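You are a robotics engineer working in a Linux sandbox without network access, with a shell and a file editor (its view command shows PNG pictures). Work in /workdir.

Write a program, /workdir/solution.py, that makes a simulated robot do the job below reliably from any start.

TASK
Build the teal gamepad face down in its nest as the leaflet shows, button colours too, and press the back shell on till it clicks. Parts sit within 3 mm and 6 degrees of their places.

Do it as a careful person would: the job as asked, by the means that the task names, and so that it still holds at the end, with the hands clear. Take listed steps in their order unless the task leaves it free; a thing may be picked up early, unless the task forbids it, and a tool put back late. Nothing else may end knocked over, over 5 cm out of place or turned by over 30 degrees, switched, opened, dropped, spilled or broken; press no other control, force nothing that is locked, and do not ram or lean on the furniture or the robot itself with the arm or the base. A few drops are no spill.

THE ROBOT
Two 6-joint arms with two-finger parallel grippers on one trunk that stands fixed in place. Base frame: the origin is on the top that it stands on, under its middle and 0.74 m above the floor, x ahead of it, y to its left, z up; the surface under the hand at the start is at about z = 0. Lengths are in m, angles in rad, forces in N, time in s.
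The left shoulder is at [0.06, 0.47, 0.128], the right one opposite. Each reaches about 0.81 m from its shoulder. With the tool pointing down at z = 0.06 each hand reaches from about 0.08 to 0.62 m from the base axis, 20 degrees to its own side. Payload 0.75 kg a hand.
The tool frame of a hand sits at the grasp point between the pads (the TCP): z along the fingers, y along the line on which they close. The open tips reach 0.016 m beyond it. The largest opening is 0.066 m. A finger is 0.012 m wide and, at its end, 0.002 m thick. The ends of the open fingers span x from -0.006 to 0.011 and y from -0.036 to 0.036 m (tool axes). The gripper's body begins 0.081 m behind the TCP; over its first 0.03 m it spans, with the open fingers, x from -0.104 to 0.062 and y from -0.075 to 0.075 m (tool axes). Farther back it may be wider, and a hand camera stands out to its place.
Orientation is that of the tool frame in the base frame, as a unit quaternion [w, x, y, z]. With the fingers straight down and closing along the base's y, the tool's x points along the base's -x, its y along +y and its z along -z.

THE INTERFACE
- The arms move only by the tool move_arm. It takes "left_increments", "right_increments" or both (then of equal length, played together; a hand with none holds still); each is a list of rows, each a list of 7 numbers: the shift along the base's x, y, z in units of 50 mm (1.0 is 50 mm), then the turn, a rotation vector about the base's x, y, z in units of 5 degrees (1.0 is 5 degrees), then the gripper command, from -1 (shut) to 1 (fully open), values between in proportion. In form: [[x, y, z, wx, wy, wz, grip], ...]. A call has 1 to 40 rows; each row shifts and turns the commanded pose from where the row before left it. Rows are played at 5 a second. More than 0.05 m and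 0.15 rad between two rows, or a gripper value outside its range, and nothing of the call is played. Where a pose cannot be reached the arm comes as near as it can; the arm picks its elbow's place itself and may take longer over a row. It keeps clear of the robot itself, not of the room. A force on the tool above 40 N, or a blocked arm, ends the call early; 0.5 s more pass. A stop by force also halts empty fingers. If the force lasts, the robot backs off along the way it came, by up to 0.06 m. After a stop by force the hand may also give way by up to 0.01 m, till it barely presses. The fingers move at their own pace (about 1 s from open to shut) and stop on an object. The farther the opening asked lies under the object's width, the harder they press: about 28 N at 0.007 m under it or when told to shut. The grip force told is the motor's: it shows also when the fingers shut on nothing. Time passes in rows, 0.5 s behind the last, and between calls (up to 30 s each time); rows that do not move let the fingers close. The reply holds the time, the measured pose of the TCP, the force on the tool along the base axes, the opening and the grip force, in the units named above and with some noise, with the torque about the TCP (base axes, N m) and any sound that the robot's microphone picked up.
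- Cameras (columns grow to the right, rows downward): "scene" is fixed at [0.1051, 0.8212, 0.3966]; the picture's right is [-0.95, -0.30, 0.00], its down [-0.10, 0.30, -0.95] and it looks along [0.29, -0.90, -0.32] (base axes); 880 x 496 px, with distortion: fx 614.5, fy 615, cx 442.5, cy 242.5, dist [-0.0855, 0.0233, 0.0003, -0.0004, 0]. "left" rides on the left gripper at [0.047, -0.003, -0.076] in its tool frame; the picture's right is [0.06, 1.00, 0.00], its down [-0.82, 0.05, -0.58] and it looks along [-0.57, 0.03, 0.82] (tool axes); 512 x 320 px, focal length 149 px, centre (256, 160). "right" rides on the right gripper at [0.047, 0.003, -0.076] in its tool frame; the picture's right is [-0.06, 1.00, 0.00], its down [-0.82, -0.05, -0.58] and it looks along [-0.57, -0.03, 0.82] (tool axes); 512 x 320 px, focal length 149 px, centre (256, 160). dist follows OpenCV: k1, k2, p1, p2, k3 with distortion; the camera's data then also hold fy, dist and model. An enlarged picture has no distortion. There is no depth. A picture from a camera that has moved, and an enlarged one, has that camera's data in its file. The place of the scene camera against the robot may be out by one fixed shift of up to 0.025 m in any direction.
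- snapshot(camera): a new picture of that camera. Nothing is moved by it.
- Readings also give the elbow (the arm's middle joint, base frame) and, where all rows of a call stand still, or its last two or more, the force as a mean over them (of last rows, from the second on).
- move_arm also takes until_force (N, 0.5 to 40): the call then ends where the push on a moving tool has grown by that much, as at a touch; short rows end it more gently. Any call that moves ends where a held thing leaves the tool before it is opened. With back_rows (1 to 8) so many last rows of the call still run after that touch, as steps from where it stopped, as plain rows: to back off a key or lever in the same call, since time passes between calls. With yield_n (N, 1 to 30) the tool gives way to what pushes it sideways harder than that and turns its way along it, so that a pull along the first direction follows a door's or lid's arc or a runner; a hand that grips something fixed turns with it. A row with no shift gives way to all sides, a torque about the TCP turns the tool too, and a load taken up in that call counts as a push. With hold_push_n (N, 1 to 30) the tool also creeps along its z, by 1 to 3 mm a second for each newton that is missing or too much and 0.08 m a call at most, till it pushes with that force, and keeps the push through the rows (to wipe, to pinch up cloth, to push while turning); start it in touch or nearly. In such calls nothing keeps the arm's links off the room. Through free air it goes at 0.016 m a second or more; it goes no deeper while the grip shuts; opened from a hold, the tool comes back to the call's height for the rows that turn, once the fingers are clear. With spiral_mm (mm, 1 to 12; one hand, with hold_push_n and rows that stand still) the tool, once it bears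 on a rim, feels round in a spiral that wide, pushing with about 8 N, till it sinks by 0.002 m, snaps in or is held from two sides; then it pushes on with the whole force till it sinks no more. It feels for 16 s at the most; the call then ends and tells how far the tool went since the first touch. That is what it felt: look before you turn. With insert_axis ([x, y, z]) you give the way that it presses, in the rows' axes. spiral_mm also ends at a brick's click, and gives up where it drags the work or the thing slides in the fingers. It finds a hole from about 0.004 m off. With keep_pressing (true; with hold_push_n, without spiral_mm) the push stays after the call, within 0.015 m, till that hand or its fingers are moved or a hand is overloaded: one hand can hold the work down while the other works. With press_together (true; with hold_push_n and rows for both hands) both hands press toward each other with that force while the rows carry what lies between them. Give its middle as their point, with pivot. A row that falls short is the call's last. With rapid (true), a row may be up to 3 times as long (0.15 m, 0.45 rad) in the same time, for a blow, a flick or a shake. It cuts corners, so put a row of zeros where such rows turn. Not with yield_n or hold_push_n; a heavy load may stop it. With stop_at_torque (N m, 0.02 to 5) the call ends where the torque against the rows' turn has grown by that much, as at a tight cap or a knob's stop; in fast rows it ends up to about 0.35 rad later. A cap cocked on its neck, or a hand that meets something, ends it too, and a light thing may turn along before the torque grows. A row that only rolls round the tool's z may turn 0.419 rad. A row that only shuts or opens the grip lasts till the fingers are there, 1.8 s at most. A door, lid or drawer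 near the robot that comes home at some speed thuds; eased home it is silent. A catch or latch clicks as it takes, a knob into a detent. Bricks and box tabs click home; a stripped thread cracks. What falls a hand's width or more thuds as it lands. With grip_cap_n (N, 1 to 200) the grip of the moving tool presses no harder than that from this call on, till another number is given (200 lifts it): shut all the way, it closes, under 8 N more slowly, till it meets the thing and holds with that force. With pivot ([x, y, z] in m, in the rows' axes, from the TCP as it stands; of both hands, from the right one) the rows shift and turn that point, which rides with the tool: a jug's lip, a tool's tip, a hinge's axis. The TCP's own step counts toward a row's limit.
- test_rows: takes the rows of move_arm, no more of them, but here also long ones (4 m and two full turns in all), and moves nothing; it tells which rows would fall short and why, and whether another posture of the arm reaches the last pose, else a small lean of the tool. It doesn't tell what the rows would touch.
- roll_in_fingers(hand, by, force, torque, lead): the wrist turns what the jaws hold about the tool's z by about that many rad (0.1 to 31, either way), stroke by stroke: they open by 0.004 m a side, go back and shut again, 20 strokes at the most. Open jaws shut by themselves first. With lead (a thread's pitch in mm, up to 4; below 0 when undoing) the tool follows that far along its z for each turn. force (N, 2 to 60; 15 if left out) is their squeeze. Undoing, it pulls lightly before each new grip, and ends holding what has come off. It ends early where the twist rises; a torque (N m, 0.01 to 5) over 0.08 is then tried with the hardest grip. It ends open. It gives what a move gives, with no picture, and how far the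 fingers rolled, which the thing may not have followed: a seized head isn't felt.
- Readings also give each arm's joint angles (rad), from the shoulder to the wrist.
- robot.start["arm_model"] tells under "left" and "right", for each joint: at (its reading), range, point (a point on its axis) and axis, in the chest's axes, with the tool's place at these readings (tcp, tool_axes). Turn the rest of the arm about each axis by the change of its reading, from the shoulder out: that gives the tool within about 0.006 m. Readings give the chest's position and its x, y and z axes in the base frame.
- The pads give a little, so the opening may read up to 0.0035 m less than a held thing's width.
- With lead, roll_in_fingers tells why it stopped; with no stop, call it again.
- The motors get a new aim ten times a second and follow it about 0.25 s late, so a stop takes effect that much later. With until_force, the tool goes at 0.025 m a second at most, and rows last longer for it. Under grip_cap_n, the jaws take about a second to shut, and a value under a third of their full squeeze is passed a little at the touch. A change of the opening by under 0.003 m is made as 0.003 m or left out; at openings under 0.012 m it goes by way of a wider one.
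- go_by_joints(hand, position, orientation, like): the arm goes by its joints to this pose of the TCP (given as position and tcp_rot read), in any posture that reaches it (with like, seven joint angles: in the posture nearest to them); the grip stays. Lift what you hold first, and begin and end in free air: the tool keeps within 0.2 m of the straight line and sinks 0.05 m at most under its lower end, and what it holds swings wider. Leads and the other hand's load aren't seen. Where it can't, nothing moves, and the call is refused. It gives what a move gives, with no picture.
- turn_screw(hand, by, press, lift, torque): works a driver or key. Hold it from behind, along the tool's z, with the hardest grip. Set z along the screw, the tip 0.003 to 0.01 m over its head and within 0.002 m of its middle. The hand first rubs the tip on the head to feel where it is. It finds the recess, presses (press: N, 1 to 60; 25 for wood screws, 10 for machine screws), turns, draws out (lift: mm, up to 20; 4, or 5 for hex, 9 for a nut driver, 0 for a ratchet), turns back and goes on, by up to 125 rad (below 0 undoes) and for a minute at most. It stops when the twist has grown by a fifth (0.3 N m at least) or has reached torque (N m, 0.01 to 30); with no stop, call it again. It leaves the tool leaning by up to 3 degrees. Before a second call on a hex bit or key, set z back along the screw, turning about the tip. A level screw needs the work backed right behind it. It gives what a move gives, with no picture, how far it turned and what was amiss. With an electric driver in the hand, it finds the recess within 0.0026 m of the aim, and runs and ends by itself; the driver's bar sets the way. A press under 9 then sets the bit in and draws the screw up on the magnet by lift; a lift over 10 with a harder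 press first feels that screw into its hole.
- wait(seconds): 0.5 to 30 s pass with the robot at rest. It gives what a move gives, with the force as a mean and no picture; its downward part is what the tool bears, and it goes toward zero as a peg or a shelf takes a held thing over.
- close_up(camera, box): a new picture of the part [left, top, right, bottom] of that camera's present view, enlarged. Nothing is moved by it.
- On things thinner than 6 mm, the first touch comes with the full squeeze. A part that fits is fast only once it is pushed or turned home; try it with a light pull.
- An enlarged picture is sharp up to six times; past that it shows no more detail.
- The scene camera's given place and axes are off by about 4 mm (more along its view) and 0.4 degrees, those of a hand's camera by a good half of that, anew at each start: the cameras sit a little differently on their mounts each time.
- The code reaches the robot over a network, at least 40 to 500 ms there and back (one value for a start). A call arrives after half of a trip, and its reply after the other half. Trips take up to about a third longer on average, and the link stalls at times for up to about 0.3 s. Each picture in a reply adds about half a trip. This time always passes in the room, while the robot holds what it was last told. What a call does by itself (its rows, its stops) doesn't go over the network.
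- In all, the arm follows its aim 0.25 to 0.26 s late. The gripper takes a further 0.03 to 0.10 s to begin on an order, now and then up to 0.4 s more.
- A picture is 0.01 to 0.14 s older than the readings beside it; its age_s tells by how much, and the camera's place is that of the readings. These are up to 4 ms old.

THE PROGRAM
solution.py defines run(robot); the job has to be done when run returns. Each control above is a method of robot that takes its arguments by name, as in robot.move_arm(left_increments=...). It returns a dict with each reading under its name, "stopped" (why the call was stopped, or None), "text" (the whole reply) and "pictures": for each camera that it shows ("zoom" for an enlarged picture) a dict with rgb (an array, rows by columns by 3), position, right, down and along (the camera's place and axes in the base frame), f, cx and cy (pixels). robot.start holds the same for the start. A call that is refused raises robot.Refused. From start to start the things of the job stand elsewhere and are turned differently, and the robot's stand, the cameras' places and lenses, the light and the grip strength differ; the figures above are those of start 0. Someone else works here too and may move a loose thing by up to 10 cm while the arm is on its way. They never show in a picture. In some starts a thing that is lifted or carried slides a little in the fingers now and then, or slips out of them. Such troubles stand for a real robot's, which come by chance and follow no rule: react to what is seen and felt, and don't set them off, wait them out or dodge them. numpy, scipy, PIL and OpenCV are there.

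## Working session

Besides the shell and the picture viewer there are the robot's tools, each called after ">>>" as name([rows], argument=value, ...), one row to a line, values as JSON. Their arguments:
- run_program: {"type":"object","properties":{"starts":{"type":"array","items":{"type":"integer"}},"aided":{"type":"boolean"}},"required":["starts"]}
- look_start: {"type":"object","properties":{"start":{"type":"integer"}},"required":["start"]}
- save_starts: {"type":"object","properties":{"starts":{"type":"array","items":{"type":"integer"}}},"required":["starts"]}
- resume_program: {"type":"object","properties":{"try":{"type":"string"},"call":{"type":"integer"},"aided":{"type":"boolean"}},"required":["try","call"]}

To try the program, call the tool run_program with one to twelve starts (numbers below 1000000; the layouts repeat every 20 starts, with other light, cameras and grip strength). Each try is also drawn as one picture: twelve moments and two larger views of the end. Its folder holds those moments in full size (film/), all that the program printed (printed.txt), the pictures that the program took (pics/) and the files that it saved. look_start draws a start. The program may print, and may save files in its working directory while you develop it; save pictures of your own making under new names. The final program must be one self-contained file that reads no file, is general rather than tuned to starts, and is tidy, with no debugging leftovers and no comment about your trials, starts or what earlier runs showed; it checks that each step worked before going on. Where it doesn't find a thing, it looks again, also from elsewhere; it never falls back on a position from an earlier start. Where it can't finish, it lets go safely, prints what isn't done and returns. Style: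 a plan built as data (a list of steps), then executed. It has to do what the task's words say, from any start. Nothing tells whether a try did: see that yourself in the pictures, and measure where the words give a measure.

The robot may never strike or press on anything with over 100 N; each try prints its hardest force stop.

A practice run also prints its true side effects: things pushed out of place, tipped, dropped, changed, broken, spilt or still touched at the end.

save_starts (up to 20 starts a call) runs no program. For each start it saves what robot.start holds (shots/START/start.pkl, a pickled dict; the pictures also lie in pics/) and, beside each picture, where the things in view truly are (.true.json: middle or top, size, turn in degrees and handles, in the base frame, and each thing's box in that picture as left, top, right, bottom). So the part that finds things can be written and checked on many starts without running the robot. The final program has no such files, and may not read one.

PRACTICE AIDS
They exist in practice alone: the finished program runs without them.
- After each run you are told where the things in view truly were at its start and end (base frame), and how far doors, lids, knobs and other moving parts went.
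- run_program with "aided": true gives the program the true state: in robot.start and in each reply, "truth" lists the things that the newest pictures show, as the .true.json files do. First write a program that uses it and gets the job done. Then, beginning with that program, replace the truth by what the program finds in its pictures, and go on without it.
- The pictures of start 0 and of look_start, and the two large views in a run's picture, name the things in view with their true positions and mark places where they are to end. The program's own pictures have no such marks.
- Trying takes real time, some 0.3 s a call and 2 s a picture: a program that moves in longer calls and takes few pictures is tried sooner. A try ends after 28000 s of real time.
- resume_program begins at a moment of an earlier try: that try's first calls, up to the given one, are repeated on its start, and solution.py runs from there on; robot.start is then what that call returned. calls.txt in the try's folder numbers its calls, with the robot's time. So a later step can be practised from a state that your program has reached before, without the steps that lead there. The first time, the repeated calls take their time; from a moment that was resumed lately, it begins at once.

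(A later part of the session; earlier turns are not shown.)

```bash
cd /workdir; cat src/p1_geometry.py src/p2_models.py
```

```text
"""Build the teal gamepad in its nest, as its leaflet shows.

Lengths are in mm. A pose is a 4x4 matrix in the base frame. Every part has a small
model (convex pieces and edges) that is fitted to enlarged hand camera pictures. The
arms are calibrated on the front shell, grasps are planned against a height map of the
bench, and each part is measured in the fingers before it is set in and checked after.
"""
from copy import copy
from dataclasses import dataclass, replace
from functools import lru_cache
from itertools import chain, permutations, product

import cv2
import numpy as np
from scipy.interpolate import CubicSpline
from scipy.optimize import least_squares
from scipy.spatial import ConvexHull
from scipy.spatial.transform import Rotation

X, Y, Z = np.eye(3)


class Trouble(Exception):
    """A step did not work out; the message says how."""


# ----------------------------------------------------------------------------- geometry

def pose_of(shift=(0, 0, 0), turn=(0, 0, 0)):
    """The pose with this shift and rotation vector (rad); both may be stacks."""
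    shift, turn = np.broadcast_arrays(np.asarray(shift, float), np.asarray(turn, float))
    pose = np.zeros(shift.shape[:-1] + (4, 4))
    turns = Rotation.from_rotvec(turn.reshape(-1, 3).copy()).as_matrix()
    pose[..., :3, :3] = turns.reshape(shift.shape[:-1] + (3, 3))
    pose[..., :3, 3] = shift
    pose[..., 3, 3] = 1
    return pose


def turned(axis, degrees):
    return pose_of(turn=np.radians(np.asarray(degrees, float))[..., None] * axis)


def pose_from_axes(axes, place):
    """The pose whose x, y and z axes are the given (rounded) rows."""
    u, _, v = np.linalg.svd(np.array(axes, float).T)
    pose = pose_of(place)
    pose[:3, :3] = u @ v
    return pose


inv = np.linalg.inv


def apply(pose, points):
    return np.asarray(points, float) @ pose[:3, :3].T + pose[:3, 3]


def unit(v):
    return v / np.maximum(np.linalg.norm(v, axis=-1, keepdims=True), 1e-9)


def norm(v):
    return float(np.linalg.norm(v))


def moved(pose, step):
    """The pose shifted by step[:3] and turned about its own origin by step[3:], in base axes."""
    new = pose_of(pose[:3, 3] + step[:3], step[3:])
    new[:3, :3] = new[:3, :3] @ pose[:3, :3]
    return new


def raised(pose, height):
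    return pose_of(height * Z) @ pose


def gap(pose, start):
    """The step that moves start to pose."""
    turn = Rotation.from_matrix(pose[:3, :3] @ start[:3, :3].T).as_rotvec()
    return np.r_[pose[:3, 3] - start[:3, 3], turn]


def spun_like(pose, other):
    """The pose, turned about its own z so that its x points as the other's does."""
    return pose @ turned(Z, heading_of(other[:3, 0] @ pose[:3, :3]))


def tilt_of(pose):
    return np.degrees(np.arccos(np.clip(pose[..., 2, 2], -1, 1)))


def heading_of(direction):
    return np.degrees(np.arctan2(direction[1], direction[0]))


def angle_about(axis, a, b):
    """The signed angle from a to b, seen along the axis."""
    along = (a @ axis) * (b @ axis)
    return np.arctan2(np.cross(a, b) @ axis, (a * b).sum(-1) - along)


def grid(xs, ys, z=0.0):
    return np.array([(x, y, z) for x in xs for y in ys], float)


def circle(radius, centre=(0, 0), corners=40):
    angle = np.arange(corners) * 2 * np.pi / corners
    return np.c_[np.cos(angle), np.sin(angle)] * radius + centre


def rectangle(half_x, half_y, centre=(0, 0)):
    return np.array([(1, 1), (-1, 1), (-1, -1), (1, -1)]) * [half_x, half_y] + np.array(centre, float)


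def plus_sign(reach, half, centre=(0, 0)):
    arm = np.array([(reach, -half), (reach, half), (half, half)], float)
    quarter = np.array([(0, 1), (-1, 0)])
    return np.vstack([arm @ np.linalg.matrix_power(quarter, k) for k in range(4)]) + centre


def rings_of(outline, levels):
    """Copies of a counter-clockwise outline, one for each (inset, height)."""
    along = unit(np.roll(outline, -1, 0) - outline)
    out = np.c_[along[:, 1], -along[:, 0]]
    before = np.roll(out, 1, 0)
    mitre = (out + before) / (1 + (out * before).sum(1, keepdims=True))
    return np.array([np.c_[outline - inset * mitre, np.full(len(outline), z)] for inset, z in levels])


class Solid:
    """A convex piece; `coloured` tells whether it shows its part's colour."""

    def __init__(self, points, coloured=True):
        points = np.reshape(points, (-1, 3)).astype(float)
        hull = ConvexHull(points)
        self.points = points[hull.vertices]
        self.planes = np.unique(hull.equations.round(4), axis=0)
        self.coloured = coloured

    def span(self, origin, rays):
        """Where origin + t * ray enters and leaves the piece; it enters later if it misses."""
        slope = rays @ self.planes[:, :3].T
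        slope = np.where(abs(slope) < 1e-9, 1e-9, slope)
        t = -(origin @ self.planes[:, :3].T + self.planes[:, 3]) / slope
        return np.where(slope < 0, t, -np.inf).max(-1), np.where(slope > 0, t, np.inf).min(-1)


def prism(outline, low, high, coloured=True):
    return Solid(rings_of(outline, [(0, low), (0, high)]), coloured)


def colour_key(rgb):
    """Weights of red, green and blue that answer to this colour and not to grey."""
    chroma = np.array(rgb, float) - np.mean(rgb)
    return unit(chroma)


LIGHT = np.ones(3) / 3
EDGE = np.dtype([("at", float, 3), ("along", float, 3), ("upper", float, 3), ("lower", float, 3),
                 ("key", float, 3), ("signed", bool), ("ridge", bool)])


def edges_of(outline, levels, key, ridges=(), signed=True, outlines=True, spacing=1.2):
    """Sample points on the edges of a body lofted through the levels.

    An edge counts where it is part of the body's outline, and the rings named in `ridges`
    also wherever the face above them shows. Across a signed edge the key falls outward.
    """
    rings = rings_of(outline, levels)
    forward = np.roll(rings, -1, 1) - rings
    upward = rings[1:] - rings[:-1]
    sides = unit(np.cross(forward[:-1], upward))
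    faces = np.concatenate([[-Z + 0 * rings[0]], sides, [Z + 0 * rings[0]]])
    lines = [(rings[k], forward[k], faces[k + 1], faces[k], k in ridges)
             for k in range(len(rings)) if outlines or k in ridges]
    if outlines:
        lines += [(rings[k], upward[k], np.roll(sides[k], 1, 0), sides[k], False) for k in range(len(sides))]
    samples = []
    for starts, runs, uppers, lowers, ridge in lines:
        for start, run, upper, lower in zip(starts, runs, uppers, lowers):
            count = max(1, round(norm(run) / spacing))
            samples += [(start + run * (k + 0.5) / count, unit(run), upper, lower, key, signed, ridge)
                        for k in range(count)]
    return np.array(samples, EDGE)


def marking(outline, height, key, spacing=1.2):
    """The border of a flat patch that faces up."""
    return edges_of(outline, [(0, height)], key, ridges=[0], outlines=False, spacing=spacing)


# ------------------------------------------------------------------------------- models

@dataclass(eq=False)
class Model:
    """The shape and looks of a thing, with its origin in the middle of its underside."""
    solids: list
    edges: np.ndarray
    colour: object = None       # (hue, hue tolerance, least saturation), "dark" or "light"
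    bold_print: object = None   # points on the print that tells the ends of a symmetric thing apart

    def __post_init__(self):
        self.points = np.vstack([solid.points for solid in self.solids])
        self.middle = (self.points.min(0) + self.points.max(0)) / 2
        self.radius = np.linalg.norm(self.points - self.middle, axis=1).max()
        self.surface = np.vstack([self.points, self.edges["at"][::4]])
        self.footing = np.vstack([self.middle + (self.points[::len(self.points) // 40 + 1] - self.middle) * k for k in (0.3, 0.65, 1)])
        tinted = np.vstack([solid.points for solid in self.solids if solid.coloured])
        self.spot = (tinted.min(0) + tinted.max(0)) / 2     # the middle of the coloured pieces
        self.area = ConvexHull(tinted[:, :2]).volume

    def corners(self, pose, spare):
        """Points around the thing, for framing a picture."""
        low, high = self.points.min(0) - spare * (X + Y), self.points.max(0) + spare * (X + Y)
        return apply(pose, np.vstack([grid((low[0], high[0]), (low[1], high[1]), z) for z in (low[2], high[2])]))


BOARD_TOP, PEDESTAL_TOP, STAND_TOP = 6.0, 14.0, 32.0
FLOOR, RIM, PCB_SEAT, TAB_TOP = 27.0, 35.0, 36.0, 44.0
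LID_SEAT = 36.5                             # where the back shell rests until it is pressed home
PCB_THICK, FRAME_TOP, STICK_LENGTH, STEM_LENGTH = 1.6, 5.6, 25.0, 9.0
LABEL = np.array([-7.5, 0.0, 18.0])         # the middle of the label on the back shell
CLUSTER, CROSS_HOLE = np.array([0.0, 48.0]), np.array([0.0, -48.0])
BUTTON_HOLES = {"far": (13, 48), "left": (0, 61), "near": (-13, 48), "right": (0, 35)}
CUPS = [(-51, 65), (-51, -65)]
HALF_OUTLINE = np.array([
    (24.11, 0), (24.16, 11.57), (24.65, 24.49), (26.72, 34.36), (28.64, 45.34), (26.87, 56.14),
    (22.04, 64.51), (13.03, 71.19), (-0.87, 76.2), (-14.76, 78.94), (-32.63, 81.66), (-50.55, 82.71),
    (-61.41, 81.74), (-68.88, 78.06), (-74.04, 68.67), (-70.37, 59.32), (-62.05, 52.3), (-51.92, 46.98),
    (-42.18, 41.08), (-35.6, 33.44), (-34.3, 22.49), (-33.99, 10.58), (-34.17, 0)])
BUTTON_COLOURS = {"red": ((200, 25, 25), (0, 14, 0.55)), "yellow": ((230, 180, 10), (47, 12, 0.6)),
                  "green": ((25, 160, 65), (138, 20, 0.5)), "blue": ((20, 80, 200), (219, 16, 0.55))}
TEAL = (177, 14, 0.45)


def gamepad_outline(corners):
    loop = np.vstack([HALF_OUTLINE, HALF_OUTLINE[-2:0:-1] * [1, -1], HALF_OUTLINE[:1]])
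    length = np.r_[0, np.cumsum(np.linalg.norm(np.diff(loop, axis=0), axis=1))]
    return CubicSpline(length, loop, bc_type="periodic")(np.arange(corners) * length[-1] / corners)


def gamepad_pieces(levels):
    """A body with the gamepad's outline, as a waist and two handles of three pieces each."""
    outline = gamepad_outline(160)
    rings = rings_of(outline, [(inset + 0.4, z) for inset, z in levels])
    x, y = outline.T
    regions = [abs(y) < 25]
    for out in (y, -y):
        regions += [(out > 21) & (out < 38), (out > 34) & (x > -43), (out > 34) & (x < -38)]
    return [Solid(rings[:, region]) for region in regions]


def front_shell_model():
    """The front shell; its frame is also the work board's, with z = 0 on the bench."""
    holes = [circle(5.6, centre, 24) for centre in BUTTON_HOLES.values()]
    holes += [circle(10.2, (-17, y), 32) for y in (20, -20)] + [plus_sign(13.27, 4.77, CROSS_HOLE)]
    edges = [marking(hole[::-1], FLOOR, LIGHT, 2) for hole in holes]
    edges.append(marking(gamepad_outline(220), RIM, LIGHT, 3))
    return Model(gamepad_pieces([(0, FLOOR - 3), (0, FLOOR)]), np.concatenate(edges), "light")


def shell_fittings():
    """What stands on the front shell's floor, and the nest around it."""
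    def wall(outline, thickness, top):
        rings = rings_of(outline, [(0, FLOOR), (thickness, FLOOR), (0, top), (thickness, top)])
        return [Solid(rings[:, [k - 1, k]]) for k in range(len(outline))]

    solids = wall(gamepad_outline(56), 2.2, RIM) + [prism(circle(2, CLUSTER, 8), FLOOR, 35.5),
                                                   prism(circle(3, (-25.5, 0), 8), FLOOR, PCB_SEAT)]
    for side in (1, -1):
        solids += wall(circle(13.5, (-51, 65 * side), 12), 1.8, 33)
        solids += [prism(circle(3.5, (13, 24 * side), 8), FLOOR, PCB_SEAT),
                   prism(circle(2, (13, 24 * side), 8), PCB_SEAT, 43)]
        for half, (x, y), low, high in [((1, 4), (25, 43), FLOOR, TAB_TOP), ((4, 1.5), (-21, 76), FLOOR, TAB_TOP),
                                        ((3.5, 2.5), (-44.5, 46), FLOOR, TAB_TOP), ((3, 6), (32, 45), 0, 33),
                                        ((8, 3.5), (-24, 84), 0, 33), ((3, 5.5), (-78, 68), 0, 33)]:
            solids.append(prism(rectangle(*half, (x, y * side)), low, high))
    return solids


def board_fittings():
    """The work board with its handles, the pads' pedestals and the main board's stands."""
    solids = [prism(rectangle(130, 310), 0, BOARD_TOP)]
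    solids += [prism(rectangle(54, 5, (0, y)), BOARD_TOP, 44) for y in (300, -300)]
    solids += [prism(circle(12, (-45, y), 12), BOARD_TOP, PEDESTAL_TOP) for y in (190, 250)]
    solids += [prism(rectangle(23, 4, (80, y)), BOARD_TOP, STAND_TOP) for y in (-140, -230)]
    return solids


def button_model(name):
    rgb, colour = BUTTON_COLOURS[name]
    levels = [(2.7, 0), (1.7, 1), (1.7, 9), (0, 9), (0, 13)]
    solids = [Solid(rings_of(circle(7, corners=24), part)) for part in (levels[:3], levels[3:])]
    return Model(solids, edges_of(circle(7), levels, colour_key(rgb), ridges=[4], spacing=0.8), colour)


def cross_model(lifted):
    """A disc on four arms; the arms stand out from their shadow only once it is lifted."""
    solids = [prism(circle(15, corners=24), 9, 13), prism(rectangle(13, 4.5), 0, 9),
              prism(rectangle(4.5, 13), 0, 9), prism(circle(2, corners=12), 13, 17)]
    nub = edges_of(circle(2, corners=20), [(0, 13), (0, 16)], LIGHT, signed=False, spacing=0.6)
    edges = [edges_of(circle(15, corners=72), [(0, 9), (0, 13)], LIGHT, ridges=[1], signed=False), nub[nub["at"][:, 2] < 16]]
    if lifted:
        edges.append(edges_of(plus_sign(13, 4.5), [(0, 0), (0, 9)], -LIGHT, spacing=0.5))
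    return Model(solids, np.concatenate(edges), "dark")


def pad_model():
    key = colour_key((140, 190, 215)) + LIGHT / 2
    edges = [edges_of(circle(17.5, corners=72), [(0, 0), (0, 3)], key, ridges=[1]),
             marking(circle(2.5, corners=20)[::-1], 3.1, key)]
    return Model([prism(circle(17.5, corners=24), 0, 3)], np.concatenate(edges), (196, 12, 0.17))


def motor_model():
    """A steel can under a brass weight that lies toward x."""
    key = colour_key((190, 140, 30))
    angle = np.radians(np.linspace(-103.5, 103.5, 21))
    weight = 8.6 * np.c_[np.cos(angle), np.sin(angle)]
    can = [(1, 0), (0, 1), (0, 15), (1, 16)]
    edges = [edges_of(circle(11, corners=48), can, LIGHT, ridges=[0, 2, 3], signed=False),
             edges_of(weight, [(0, 16.5), (0, 20.7)], key, ridges=[1], spacing=0.9),
             marking(circle(1.1, corners=10)[::-1], 21, key)]
    solids = [Solid(rings_of(circle(11, corners=24), can), False), prism(weight, 16.5, 20.7)]
    return Model(solids, np.concatenate(edges), (41, 14, 0.5))


def main_board_model():
    """The main board, with z = 0 on its underside; the thumbsticks hang below."""
    key = colour_key((105, 30, 135))
    plate, frame = rectangle(24, 60), rectangle(17.3, 27.3, (-4, 0))
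    edges = [edges_of(plate, [(0, 0), (0, PCB_THICK)], key, spacing=2.5),
             edges_of(frame, [(0, PCB_THICK), (0, FRAME_TOP)], -key, spacing=2.5)]
    solids = [prism(plate, 0, PCB_THICK)]
    walls = rings_of(frame, [(0, PCB_THICK), (2, PCB_THICK), (0, FRAME_TOP), (0.7, FRAME_TOP)])
    solids += [Solid(walls[:, [k - 1, k]], False) for k in range(4)]
    for side in (1, -1):
        edges += [marking(circle(2.3, (19, 24 * side), 10)[::-1], PCB_THICK, key),
                  marking(rectangle(5, 5, (-4, 41 * side))[::-1], PCB_THICK + 1, key, 2.5)]
        solids += [prism(rectangle(2.5, 3.5, (-19.5, 54 * side)), PCB_THICK, 5, False),
                   prism(rectangle(5, 5, (-4, 41 * side)), PCB_THICK, PCB_THICK + 1, False),
                   prism(rectangle(8, 8, (-11, 20 * side)), -7, 0, False),
                   prism(circle(8.5, (-11, 20 * side), 12), -STICK_LENGTH, -21, False),
                   prism(circle(4, (-11, 20 * side), 8), -21, -7, False)]
    solids.append(prism(rectangle(3.5, 5, (21, 0)), PCB_THICK, 4.8, False))
    return Model(solids, np.concatenate(edges), (282, 22, 0.4))


def battery_model():
    """Only its top looks light; the sides mirror the bench. The maker's name lies toward x."""
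    outline = rectangle(14.75, 24.75)
    edges = edges_of(outline, [(0, 0.6), (0, 8.5)], LIGHT, ridges=[1], signed=False)
    name = grid(np.linspace(4, 10, 13), np.linspace(-16, 16, 65), 9).reshape(13, 65, 3)
    return Model([prism(rectangle(15, 25), 0, 8.2, False), prism(outline, 8.2, 9)], edges, "light", name)


def back_shell_model():
    key = colour_key((10, 150, 145))
    profile = [(0.3, 0), (0.3, 7), (1.7, 11.4), (3.4, 14.5), (6.6, 17.1), (10.5, 18)]
    edges = [edges_of(gamepad_outline(160), profile, key, spacing=4),
             marking(rectangle(9.25, 20.3, LABEL[:2])[::-1], LABEL[2], key, 2)]
    return Model(gamepad_pieces(profile), np.concatenate(edges), TEAL)


LEAFLET_LEAN = turned(Y, -62)
DIAMOND = np.array([230.0, 51.0, 0.0])      # the middle of the four buttons in the second panel
DIAMOND_SPOTS = {"far": (8, -2), "left": (1.1, 9.9), "near": (-7.5, 1.5), "right": (-1.5, -9.5)}


def leaflet_model():
    """The sheet, with x up along it from the middle of its foot, known by its view from above."""
    drawing = pose_of((64, -101, 0)) @ np.diag([0.667, 0.667, 1, 1])
    edges = [marking(0.667 * gamepad_outline(120) + drawing[:2, 3], 0, -LIGHT, 3),
             marking(rectangle(150, 210, (150, 0)), 0, LIGHT, 12)]
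    return Model([Solid(apply(drawing, solid.points)) for solid in gamepad_pieces([(0, -1), (0, 0)])],
                 np.concatenate(edges), (172, 16, 0.45))


def leaflet_stand():
    return [Solid(np.vstack([grid((0, 300), (-210, 210), -0.5), grid((91,), (-210, 210), -170)]))]


def finger_points(opening, side, backs):
    """Corners of one finger at these distances from its tip, in the hand's frame.

    That frame has the tool's axes, and its origin midway between the very tips.
    """
    return np.array([[(x, side * (opening / 2 + y), -back) for x, y in
                      [(4.6 + 0.215 * back, 0.085 * back), (4.6 + 0.215 * back, 1.8 + 0.41 * back),
                       (-4.6 - 0.335 * back, 1.8 + 0.5 * back), (-4.6 - 0.335 * back, 0.085 * back)]]
                     for back in backs])


@lru_cache(None)
def fingers_model(opening):
    """Both fingers, with the edges near their tips that stand out against the bench."""
    samples, solids = [], []
    for side in (1, -1):
        tip, low, high, root = finger_points(opening, side, (0, 22, 35, 88))
        solids += [Solid([tip, root]), prism(rectangle(22, 24, (-7, side * (opening / 2 + 38))), -80, -46)]
        for start, end in [(tip[3], tip[0]), (tip[1], low[1]), (high[3], tip[3])]:
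            samples += [(start + (end - start) * k, -side * unit(end - start), X - Z, -X + Z, -LIGHT, True, False)
                        for k in np.linspace(0.12, 0.88, 16)]
    return Model(solids, np.array(samples, EDGE))
```

```bash
cd /workdir; cat src/p3_vision.py
```

```text
# ------------------------------------------------------------------------------- vision

class View:
    """A picture with its camera's pose, and the things that may hide others in it."""

    def __init__(self, picture, camera, balance, fingers):
        self.rgb = picture["rgb"].astype(np.float32) * balance.astype(np.float32)
        self.f, self.centre = picture["f"], np.array([picture["cx"], picture["cy"]])
        self.size = np.array(self.rgb.shape[1::-1])
        self.camera = camera
        self.fingers = self.covers = fingers        # lists of (solids, pose)
        self.blurs = {}

    def among(self, things):
        """The same view, knowing of these things as well."""
        def shows(points):
            pixels = self.project(points)
            return (pixels.max(0) > 0).all() and (pixels.min(0) < self.size).all()

        view = copy(self)
        view.covers = self.fingers + [([s for s in solids if shows(apply(pose, s.points))], pose) for solids, pose in things]
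        return view

    def project(self, points):
        local = apply(inv(self.camera), points)
        return local[..., :2] / np.maximum(local[..., 2:], 1.0) * self.f + self.centre

    def scale_at(self, point):
        """Pixels per mm."""
        return self.f / max((point - self.camera[:3, 3]) @ self.camera[:3, 2], 1.0)

    def point_at(self, pixel, height):
        """Where the line of sight through a pixel meets a level plane."""
        ray = self.camera[:3, :3] @ np.r_[(np.asarray(pixel) - self.centre) / self.f, 1]
        return self.camera[:3, 3] + ray * (height - self.camera[2, 3]) / min(ray[2], -1e-3)

    def inside(self, pixels, margin=2):
        return ((pixels > margin) & (pixels < self.size - margin)).all(-1)

    def sample(self, pixels, blur=0, image=None):
        if image is None:
            if blur not in self.blurs:
                self.blurs[blur] = cv2.GaussianBlur(self.rgb, (0, 0), blur) if blur else self.rgb
            image = self.blurs[blur]
        at = (pixels - 0.5).astype(np.float32)
        return cv2.remap(image, at[..., 0], at[..., 1], cv2.INTER_LINEAR, borderMode=cv2.BORDER_REPLICATE)

    def blocked(self, points, things, near=0.0, far=1.0):
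        """Which lines of sight meet one of the things between these fractions of the way."""
        hit = np.zeros(len(points), bool)
        for solids, pose in things:
            eye = apply(inv(pose), self.camera[:3, 3])
            rays = apply(inv(pose), points) - eye
            for solid in solids:
                enter, leave = solid.span(eye, rays)
                hit |= (enter < leave) & (enter < far) & (leave > near)
        return hit

    def silhouette(self, solids, pose, shrink=1.0, corner=(0, 0), shape=None, whole=False):
        """A picture that is 1 where the coloured pieces (or all of them) show."""
        image = np.zeros(shape or self.rgb.shape[:2], np.uint8)
        points = [apply(pose, solid.points) for solid in solids]
        eye = self.camera[:3, 3]
        order = sorted(range(len(solids)), key=lambda k: -norm(points[k].mean(0) - eye))
        for k in order:
            pixels = np.clip(self.project(points[k]) / shrink - corner - 0.5, -4000, 4000)
            hull = cv2.convexHull(np.round(pixels * 8).astype(np.int32))
            cv2.fillConvexPoly(image, hull, int(whole or solids[k].coloured), shift=3)
        return image

    def covered(self):
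        mask = np.zeros(self.rgb.shape[:2], np.uint8)
        for solids, pose in self.fingers:
            mask |= self.silhouette(solids, pose, whole=True)
        return cv2.dilate(mask, np.ones((3, 3), np.uint8)) > 0

    def share(self, model, pose):
        """How much of a thing is in the picture and not hidden by others."""
        points = apply(pose, model.surface)
        return (self.inside(self.project(points)) & ~self.blocked(points, self.covers, far=0.99)).mean()

    def right_way_round(self, model, pose):
        """The pose, or its half turn if the bold print shows on the other side."""
        def ink(turned_pose):
            patch = self.sample(self.project(apply(turned_pose, model.bold_print))).mean(2) + 1
            return 1 - np.mean(patch / cv2.dilate(patch, np.ones((7, 7), np.uint8)))

        return pose if model.bold_print is None else max(pose @ turned(Z, [0, 180]), key=ink)

    def grain(self, blur):
        """For each pixel, the doubled direction of the edge there as a vector of length 0 to 1."""
        image = 16 * np.sqrt(cv2.GaussianBlur(self.rgb, (0, 0), blur))
        dx, dy = (cv2.Sobel(image, -1, *order, scale=blur / 8) for order in ((1, 0), (0, 1)))
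        xx, yy, xy = ((a * b).sum(2) for a, b in ((dx, dx), (dy, dy), (dx, dy)))
        return np.dstack([xx - yy, 2 * xy]) * (~self.covered() / (xx + yy + 20))[..., None]

    def likeness(self, model):
        """From -1 to 1 for each pixel: how much it looks like the model's colour."""
        rgb = cv2.GaussianBlur(self.rgb, (0, 0), 0.8)
        hue, saturation, value = cv2.split(cv2.cvtColor(rgb, cv2.COLOR_RGB2HSV))
        free = ~self.covered()
        if model.colour in ("dark", "light"):
            window = 5 * model.radius * self.scale_at(self.point_at(self.size / 2, 0))
            shrink = min(1, 21 / window)
            plain = np.where(free & (saturation < 0.3), value, np.median(value[free])).clip(0, 255).astype(np.uint8)
            ground = cv2.medianBlur(cv2.resize(plain, None, fx=shrink, fy=shrink, interpolation=cv2.INTER_AREA), 21)
            ratio = np.log((value + 5) / (cv2.resize(ground, tuple(self.size)) + 5.0))
            score = (-ratio - 0.25) / 0.2 if model.colour == "dark" else (ratio - 0.12) / 0.1
            score = np.minimum(score, (0.2 * value + 12 - saturation * value) / 5)
        else:
            middle, tolerance, least = model.colour
            score = np.minimum((tolerance - abs((hue - middle + 180) % 360 - 180)) / 4, (saturation - least) / 0.06)
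            score = np.minimum(score, (saturation * value - 10) / 4)
        return np.where(free, np.clip(score, -1, 1), 0).astype(np.float32)


def visible_edges(model, pose, view):
    """The model's edge samples that the view shows, and for each a direction across it.

    A crease, with both its faces in view, shows by its shading alone; next to the outline it is left out.
    """
    edges = model.edges.copy()
    sight = apply(inv(pose), view.camera[:3, 3]) - edges["at"]
    facing = np.array([(edges[face] * unit(sight)).sum(1) for face in ("upper", "lower")])
    (upper, lower), crease = facing > 0, edges["ridge"] & (facing > 0.12).all(0)
    edges["key"][crease], edges["signed"][crease] = LIGHT, False
    keep = crease | (upper != lower) & (upper | ((edges["upper"] * edges["lower"]).sum(1) > -0.99))
    edges, upper, sight = edges[keep], upper[keep], sight[keep]
    across = np.cross(edges["along"], np.where(upper[:, None], edges["upper"], -edges["lower"]))
    aside = unit(np.cross(edges["along"], sight))
    aside *= np.sign((aside * across).sum(1, keepdims=True))
    beside = apply(pose, edges["at"] + 0.3 * aside + 0.8 * unit(sight))
    keep = view.inside(view.project(beside), 3)
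    keep &= ~view.blocked(beside, [(model.solids, pose)] + view.covers)
    keep &= ~view.blocked(apply(pose, edges["at"] - 0.5 * aside + 1.5 * unit(sight)), view.covers)
    if model.colour == "dark":
        behind = view.blocked(apply(pose, edges["at"] + aside), [(model.solids, pose)] + view.fingers, far=9)
        keep &= ~(behind & edges["signed"])
    return edges[keep], aside[keep]


def match_edges(edges, aside, pose, view, reach):
    """For each edge sample: its normal in the picture, the edge found along it, and its strength."""
    pixels = view.project(apply(pose, edges["at"]))
    along = unit(view.project(apply(pose, edges["at"] + 0.1 * edges["along"])) - pixels)
    normal = np.c_[-along[:, 1], along[:, 0]]
    normal *= np.sign(((view.project(apply(pose, edges["at"] + 0.1 * aside)) - pixels) * normal).sum(1))[:, None]
    pace = max(0.5, reach / 10)
    offsets = np.arange(-np.ceil(reach / pace) - 3, np.ceil(reach / pace) + 4) * pace
    line = pixels[:, None] + normal[:, None] * offsets[:, None]
    profile = sum(view.sample(line + k * pace * along[:, None], int(pace)) for k in (-3, 0, 3)) / 3
    brightness = np.clip(profile.mean((1, 2)) / 90, 0.45, 1)
    profile = (profile * edges["key"][:, None]).sum(2) / brightness[:, None]
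    fall = profile[:, :-4] - profile[:, 4:]
    fall = np.where(edges["signed"][:, None], fall, abs(fall))
    offsets = offsets[2:-2]
    peak = (fall[:, 1:-1] >= fall[:, :-2]) & (fall[:, 1:-1] > fall[:, 2:])
    merit = peak * np.sqrt(np.maximum(fall[:, 1:-1], 0)) * np.exp(-0.5 * (offsets[1:-1] / reach) ** 2)
    best, rows = merit.argmax(1) + 1, np.arange(len(edges))
    before, top, after = (fall[rows, best + k] for k in (-1, 0, 1))
    offset = offsets[best] + pace * 0.5 * (before - after) / np.minimum(before - 2 * top + after, -1e-6)
    strength = np.clip((top - 3) / 9, 0, 1) * (merit.max(1) > 0)
    return normal, pixels + normal * np.clip(offset, -2 * reach, 2 * reach)[:, None], strength


FINE = (2.5, 1.5, 1, 0.6, 0.5)      # reaches of a fit that starts close
INDEPENDENT = 15                    # neighbouring edge samples err alike, so all together count as this many


@dataclass
class Fit:
    pose: np.ndarray
    quality: float = 0.0    # the share of the edges in view that were found where the model has them
    count: int = 0          # edge samples in view
    score: float = 0.0      # the quality, together with how well the colour fits

    @property
    def found(self):
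        return self.quality * self.count


def belief(pose, shift, turn, axes=np.eye(3)):
    """A prior on a pose: spreads in mm and degrees, along and about the given axes (columns)."""
    weights = np.zeros((6, 6))
    weights[:3, :3] = axes.T / np.broadcast_to(shift, 3)[:, None]
    weights[3:, 3:] = axes.T / np.radians(np.broadcast_to(turn, 3))[:, None]
    return pose, weights.T @ weights


def refine(model, pose, view, reaches, prior):
    """Fit the model's edges to a view, looking as far (mm) as each reach says in turn."""
    expected, firmness = prior
    for reach in reaches:
        edges, aside = visible_edges(model, pose, view)
        if len(edges) < 8:
            return Fit(pose)
        scale = view.scale_at(apply(pose, model.middle))
        span = max(2.0, reach * scale)
        normal, target, strength = match_edges(edges, aside, pose, view, span)
        spread = max(0.5, span / 5)
        for _ in range(5):
            points = apply(pose, edges["at"])
            miss = ((target - view.project(points)) * normal).sum(1)
            local = apply(inv(view.camera), points)
            slope = np.c_[normal, -(normal * local[:, :2]).sum(1) / local[:, 2]] * view.f / local[:, 2:]
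            slope = slope @ view.camera[:3, :3].T
            slope = np.c_[slope, np.cross(points - pose[:3, 3], slope)]
            weight = strength / (1 + (miss / spread) ** 2) / spread ** 2 * min(1, INDEPENDENT / len(edges))
            pull = slope.T @ (weight * miss) - firmness @ gap(pose, expected)
            pose = moved(pose, np.linalg.solve(firmness + slope.T @ (slope * weight[:, None]), pull))
    found = np.minimum(1, 2 * strength) * (abs(miss) < max(0.8, 0.2 * scale))
    return Fit(pose, found.mean(), len(edges))


def overlap(model, pose, view, likeness):
    """How well the model's colour shows where it should, and not around it; from 0 to 1."""
    shape = view.silhouette(model.solids, pose) > 0
    grow = max(3, int(4 * view.scale_at(apply(pose, model.middle))))
    around = (cv2.dilate(shape.astype(np.uint8), np.ones((2 * grow + 1,) * 2, np.uint8)) > 0) & ~shape
    inside, outside = ((region & (likeness > 0)).sum() / max(1, (region & (likeness != 0)).sum()) for region in (shape, around))
    return inside * (1 - outside)


def slide(model, poses, view, likeness, reach):
    """Slide each pose on its level, by up to `reach`, onto matching pixels; the best come first."""
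    middle = np.mean([apply(pose, model.middle) for pose in poses], axis=0)
    scale = view.scale_at(middle)
    shrink = max(1.0, model.radius * scale / 32)
    small = cv2.resize(likeness, None, fx=1 / shrink, fy=1 / shrink, interpolation=cv2.INTER_AREA)
    play = int(reach * scale / shrink) + 1
    half = int(1.6 * model.radius * scale / shrink) + 2
    results = []
    for pose in poses:
        centre = apply(pose, model.middle)
        pixel = view.project(centre)
        corner = np.round(pixel / shrink) - half
        shape = view.silhouette(model.solids, pose, shrink, corner, (2 * half, 2 * half)).astype(np.float32)
        window = cv2.warpAffine(small, np.c_[np.eye(2), play - corner], (2 * (half + play),) * 2,
                                flags=cv2.INTER_NEAREST, borderValue=-0.3)
        _, score, _, best = cv2.minMaxLoc(cv2.matchTemplate(window, shape, cv2.TM_CCORR))
        shift = view.point_at(pixel + (np.array(best) - play) * shrink, centre[2]) - centre
        results.append((score, pose_of(shift) @ pose))
    return [pose for _, pose in sorted(results, key=lambda result: -result[0])]


def snap(model, poses, view, grain, reach):
    """Slide each pose on its level, by up to `reach`, onto edges that run like its own; the best come first."""
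    results = []
    for pose in poses:
        edges, _ = visible_edges(model, pose, view)
        edges = edges[::len(edges) // 100 + 1]
        shifts = grid(*[np.linspace(-reach, reach, 2 * int(min(14, reach / 0.6)) + 1)] * 2)
        at = apply(pose, edges["at"])
        x, y = unit(view.project(apply(pose, edges["at"] + 0.1 * edges["along"])) - view.project(at)).T
        if len(edges) >= 8:
            scores = (view.sample(view.project(at + shifts[:, None]), image=grain) * np.c_[y * y - x * x, -2 * x * y]).sum(2)
            results.append((scores.mean(1).max(), pose_of(shifts[scores.mean(1).argmax()]) @ pose))
    return [pose for _, pose in sorted(results, key=lambda result: -result[0])]


def track(model, view, prior, reach, poses=None):
    """The best fit of a thing that should be within `reach` of the prior's pose, or of one of the poses."""
    expected, firmness = prior
    grain = view.grain(max(1.0, 0.3 * view.scale_at(apply(expected, model.middle))))
    starts = [(expected, FINE[3:]), (expected, FINE[1:])]
    starts += [(pose, FINE[1:]) for pose in snap(model, [expected] if poses is None else poses, view, grain, reach)[:3]]

    def merit(fit):
        step = gap(fit.pose, expected)
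        return fit.quality - 0.03 * np.sqrt(step @ firmness @ step)

    return max((refine(model, pose, view, reaches, prior) for pose, reaches in starts), key=merit)


def settled(model, fit, view):
    """The fit with the thing standing level, unless the view shows that it leans."""
    axis, spot = fit.pose[:3, 2], pose_of(model.spot)
    upright = moved(fit.pose @ spot, np.r_[0, 0, 0, np.cross(axis, Z * np.sign(axis[2]))]) @ inv(spot)
    steady = refine(model, upright, view, FINE[1:], belief(upright, 3, (0.3, 0.3, 8)))
    return replace(fit, pose=steady.pose) if abs(axis[2]) > 0.92 and steady.found > 0.88 * fit.found else fit


def blobs(likeness):
    """The middles (pixels) and areas of the patches that match."""
    _, _, stats, middles = cv2.connectedComponentsWithStats((likeness > 0).astype(np.uint8))
    return [(middle + 0.5, area) for middle, area in zip(middles[1:], stats[1:, cv2.CC_STAT_AREA]) if area >= 12]


def detect(model, view, guesses_at, shift=(8, 8, 3), turn=(8, 8, 12)):
    """Fits of the model to the patches of its colour in a view, the best first.

    `guesses_at` gives, for a pixel, groups of poses in which the thing might lie there.
    """
    scale = view.scale_at(view.point_at(view.size / 2, 0))
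    closing = cv2.getStructuringElement(cv2.MORPH_ELLIPSE, (int(0.07 * model.radius * scale) * 2 + 1,) * 2)
    likeness = cv2.morphologyEx(view.likeness(model), cv2.MORPH_CLOSE, closing)
    grain = view.grain(max(1.0, 0.35 * scale))
    by_colour = 0.15 if model.colour == "dark" else 0.5      # shadows and gloss blur the shape of a dark thing
    fits = []
    for pixel, area in blobs(likeness):
        if not 0.05 < area / view.scale_at(view.point_at(pixel, 15)) ** 2 / model.area < 4:
            continue
        tried = []
        for handicap, poses in guesses_at(pixel):
            for group in halves(slide(model, poses, view, likeness, 0.6 * model.radius)):
                for reach in (0.25, 0.1):
                    group = slide(model, group[:max(3, len(group) // 2)], view, likeness, reach * model.radius)
                starts = [(group[0], [reach for reach in (6, 4, *FINE) if reach < model.radius / 4])]
                starts += [(pose, FINE if model.radius > 40 else FINE[2:])
                           for pose in snap(model, group[:3], view, grain, min(9, 0.6 * model.radius))[:1]]
                for pose, reaches in starts:
                    fit = refine(model, pose, view, reaches, belief(pose, shift, turn))
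                    strayed = max(0, abs(gap(fit.pose, pose)[2]) / shift[2] - 1.5)
                    fit.score = (1 - by_colour) * fit.quality + by_colour * overlap(model, fit.pose, view, likeness)
                    fit.score -= handicap + 0.05 * strayed
                    fit.score *= min(1, view.share(model, fit.pose) + 0.05 + model.radius / 200)
                    tried.append(fit)
        fits += sorted(tried, key=lambda fit: -fit.score)[:1]
    return sorted(fits, key=lambda fit: -fit.score)


def halves(poses):
    """The poses that head as the first one does, and those that head the other way."""
    groups = [[pose for pose in poses if (pose[:3, 0] @ poses[0][:3, 0] > 0) == alike] for alike in (True, False)]
    return [group for group in groups if group]
```

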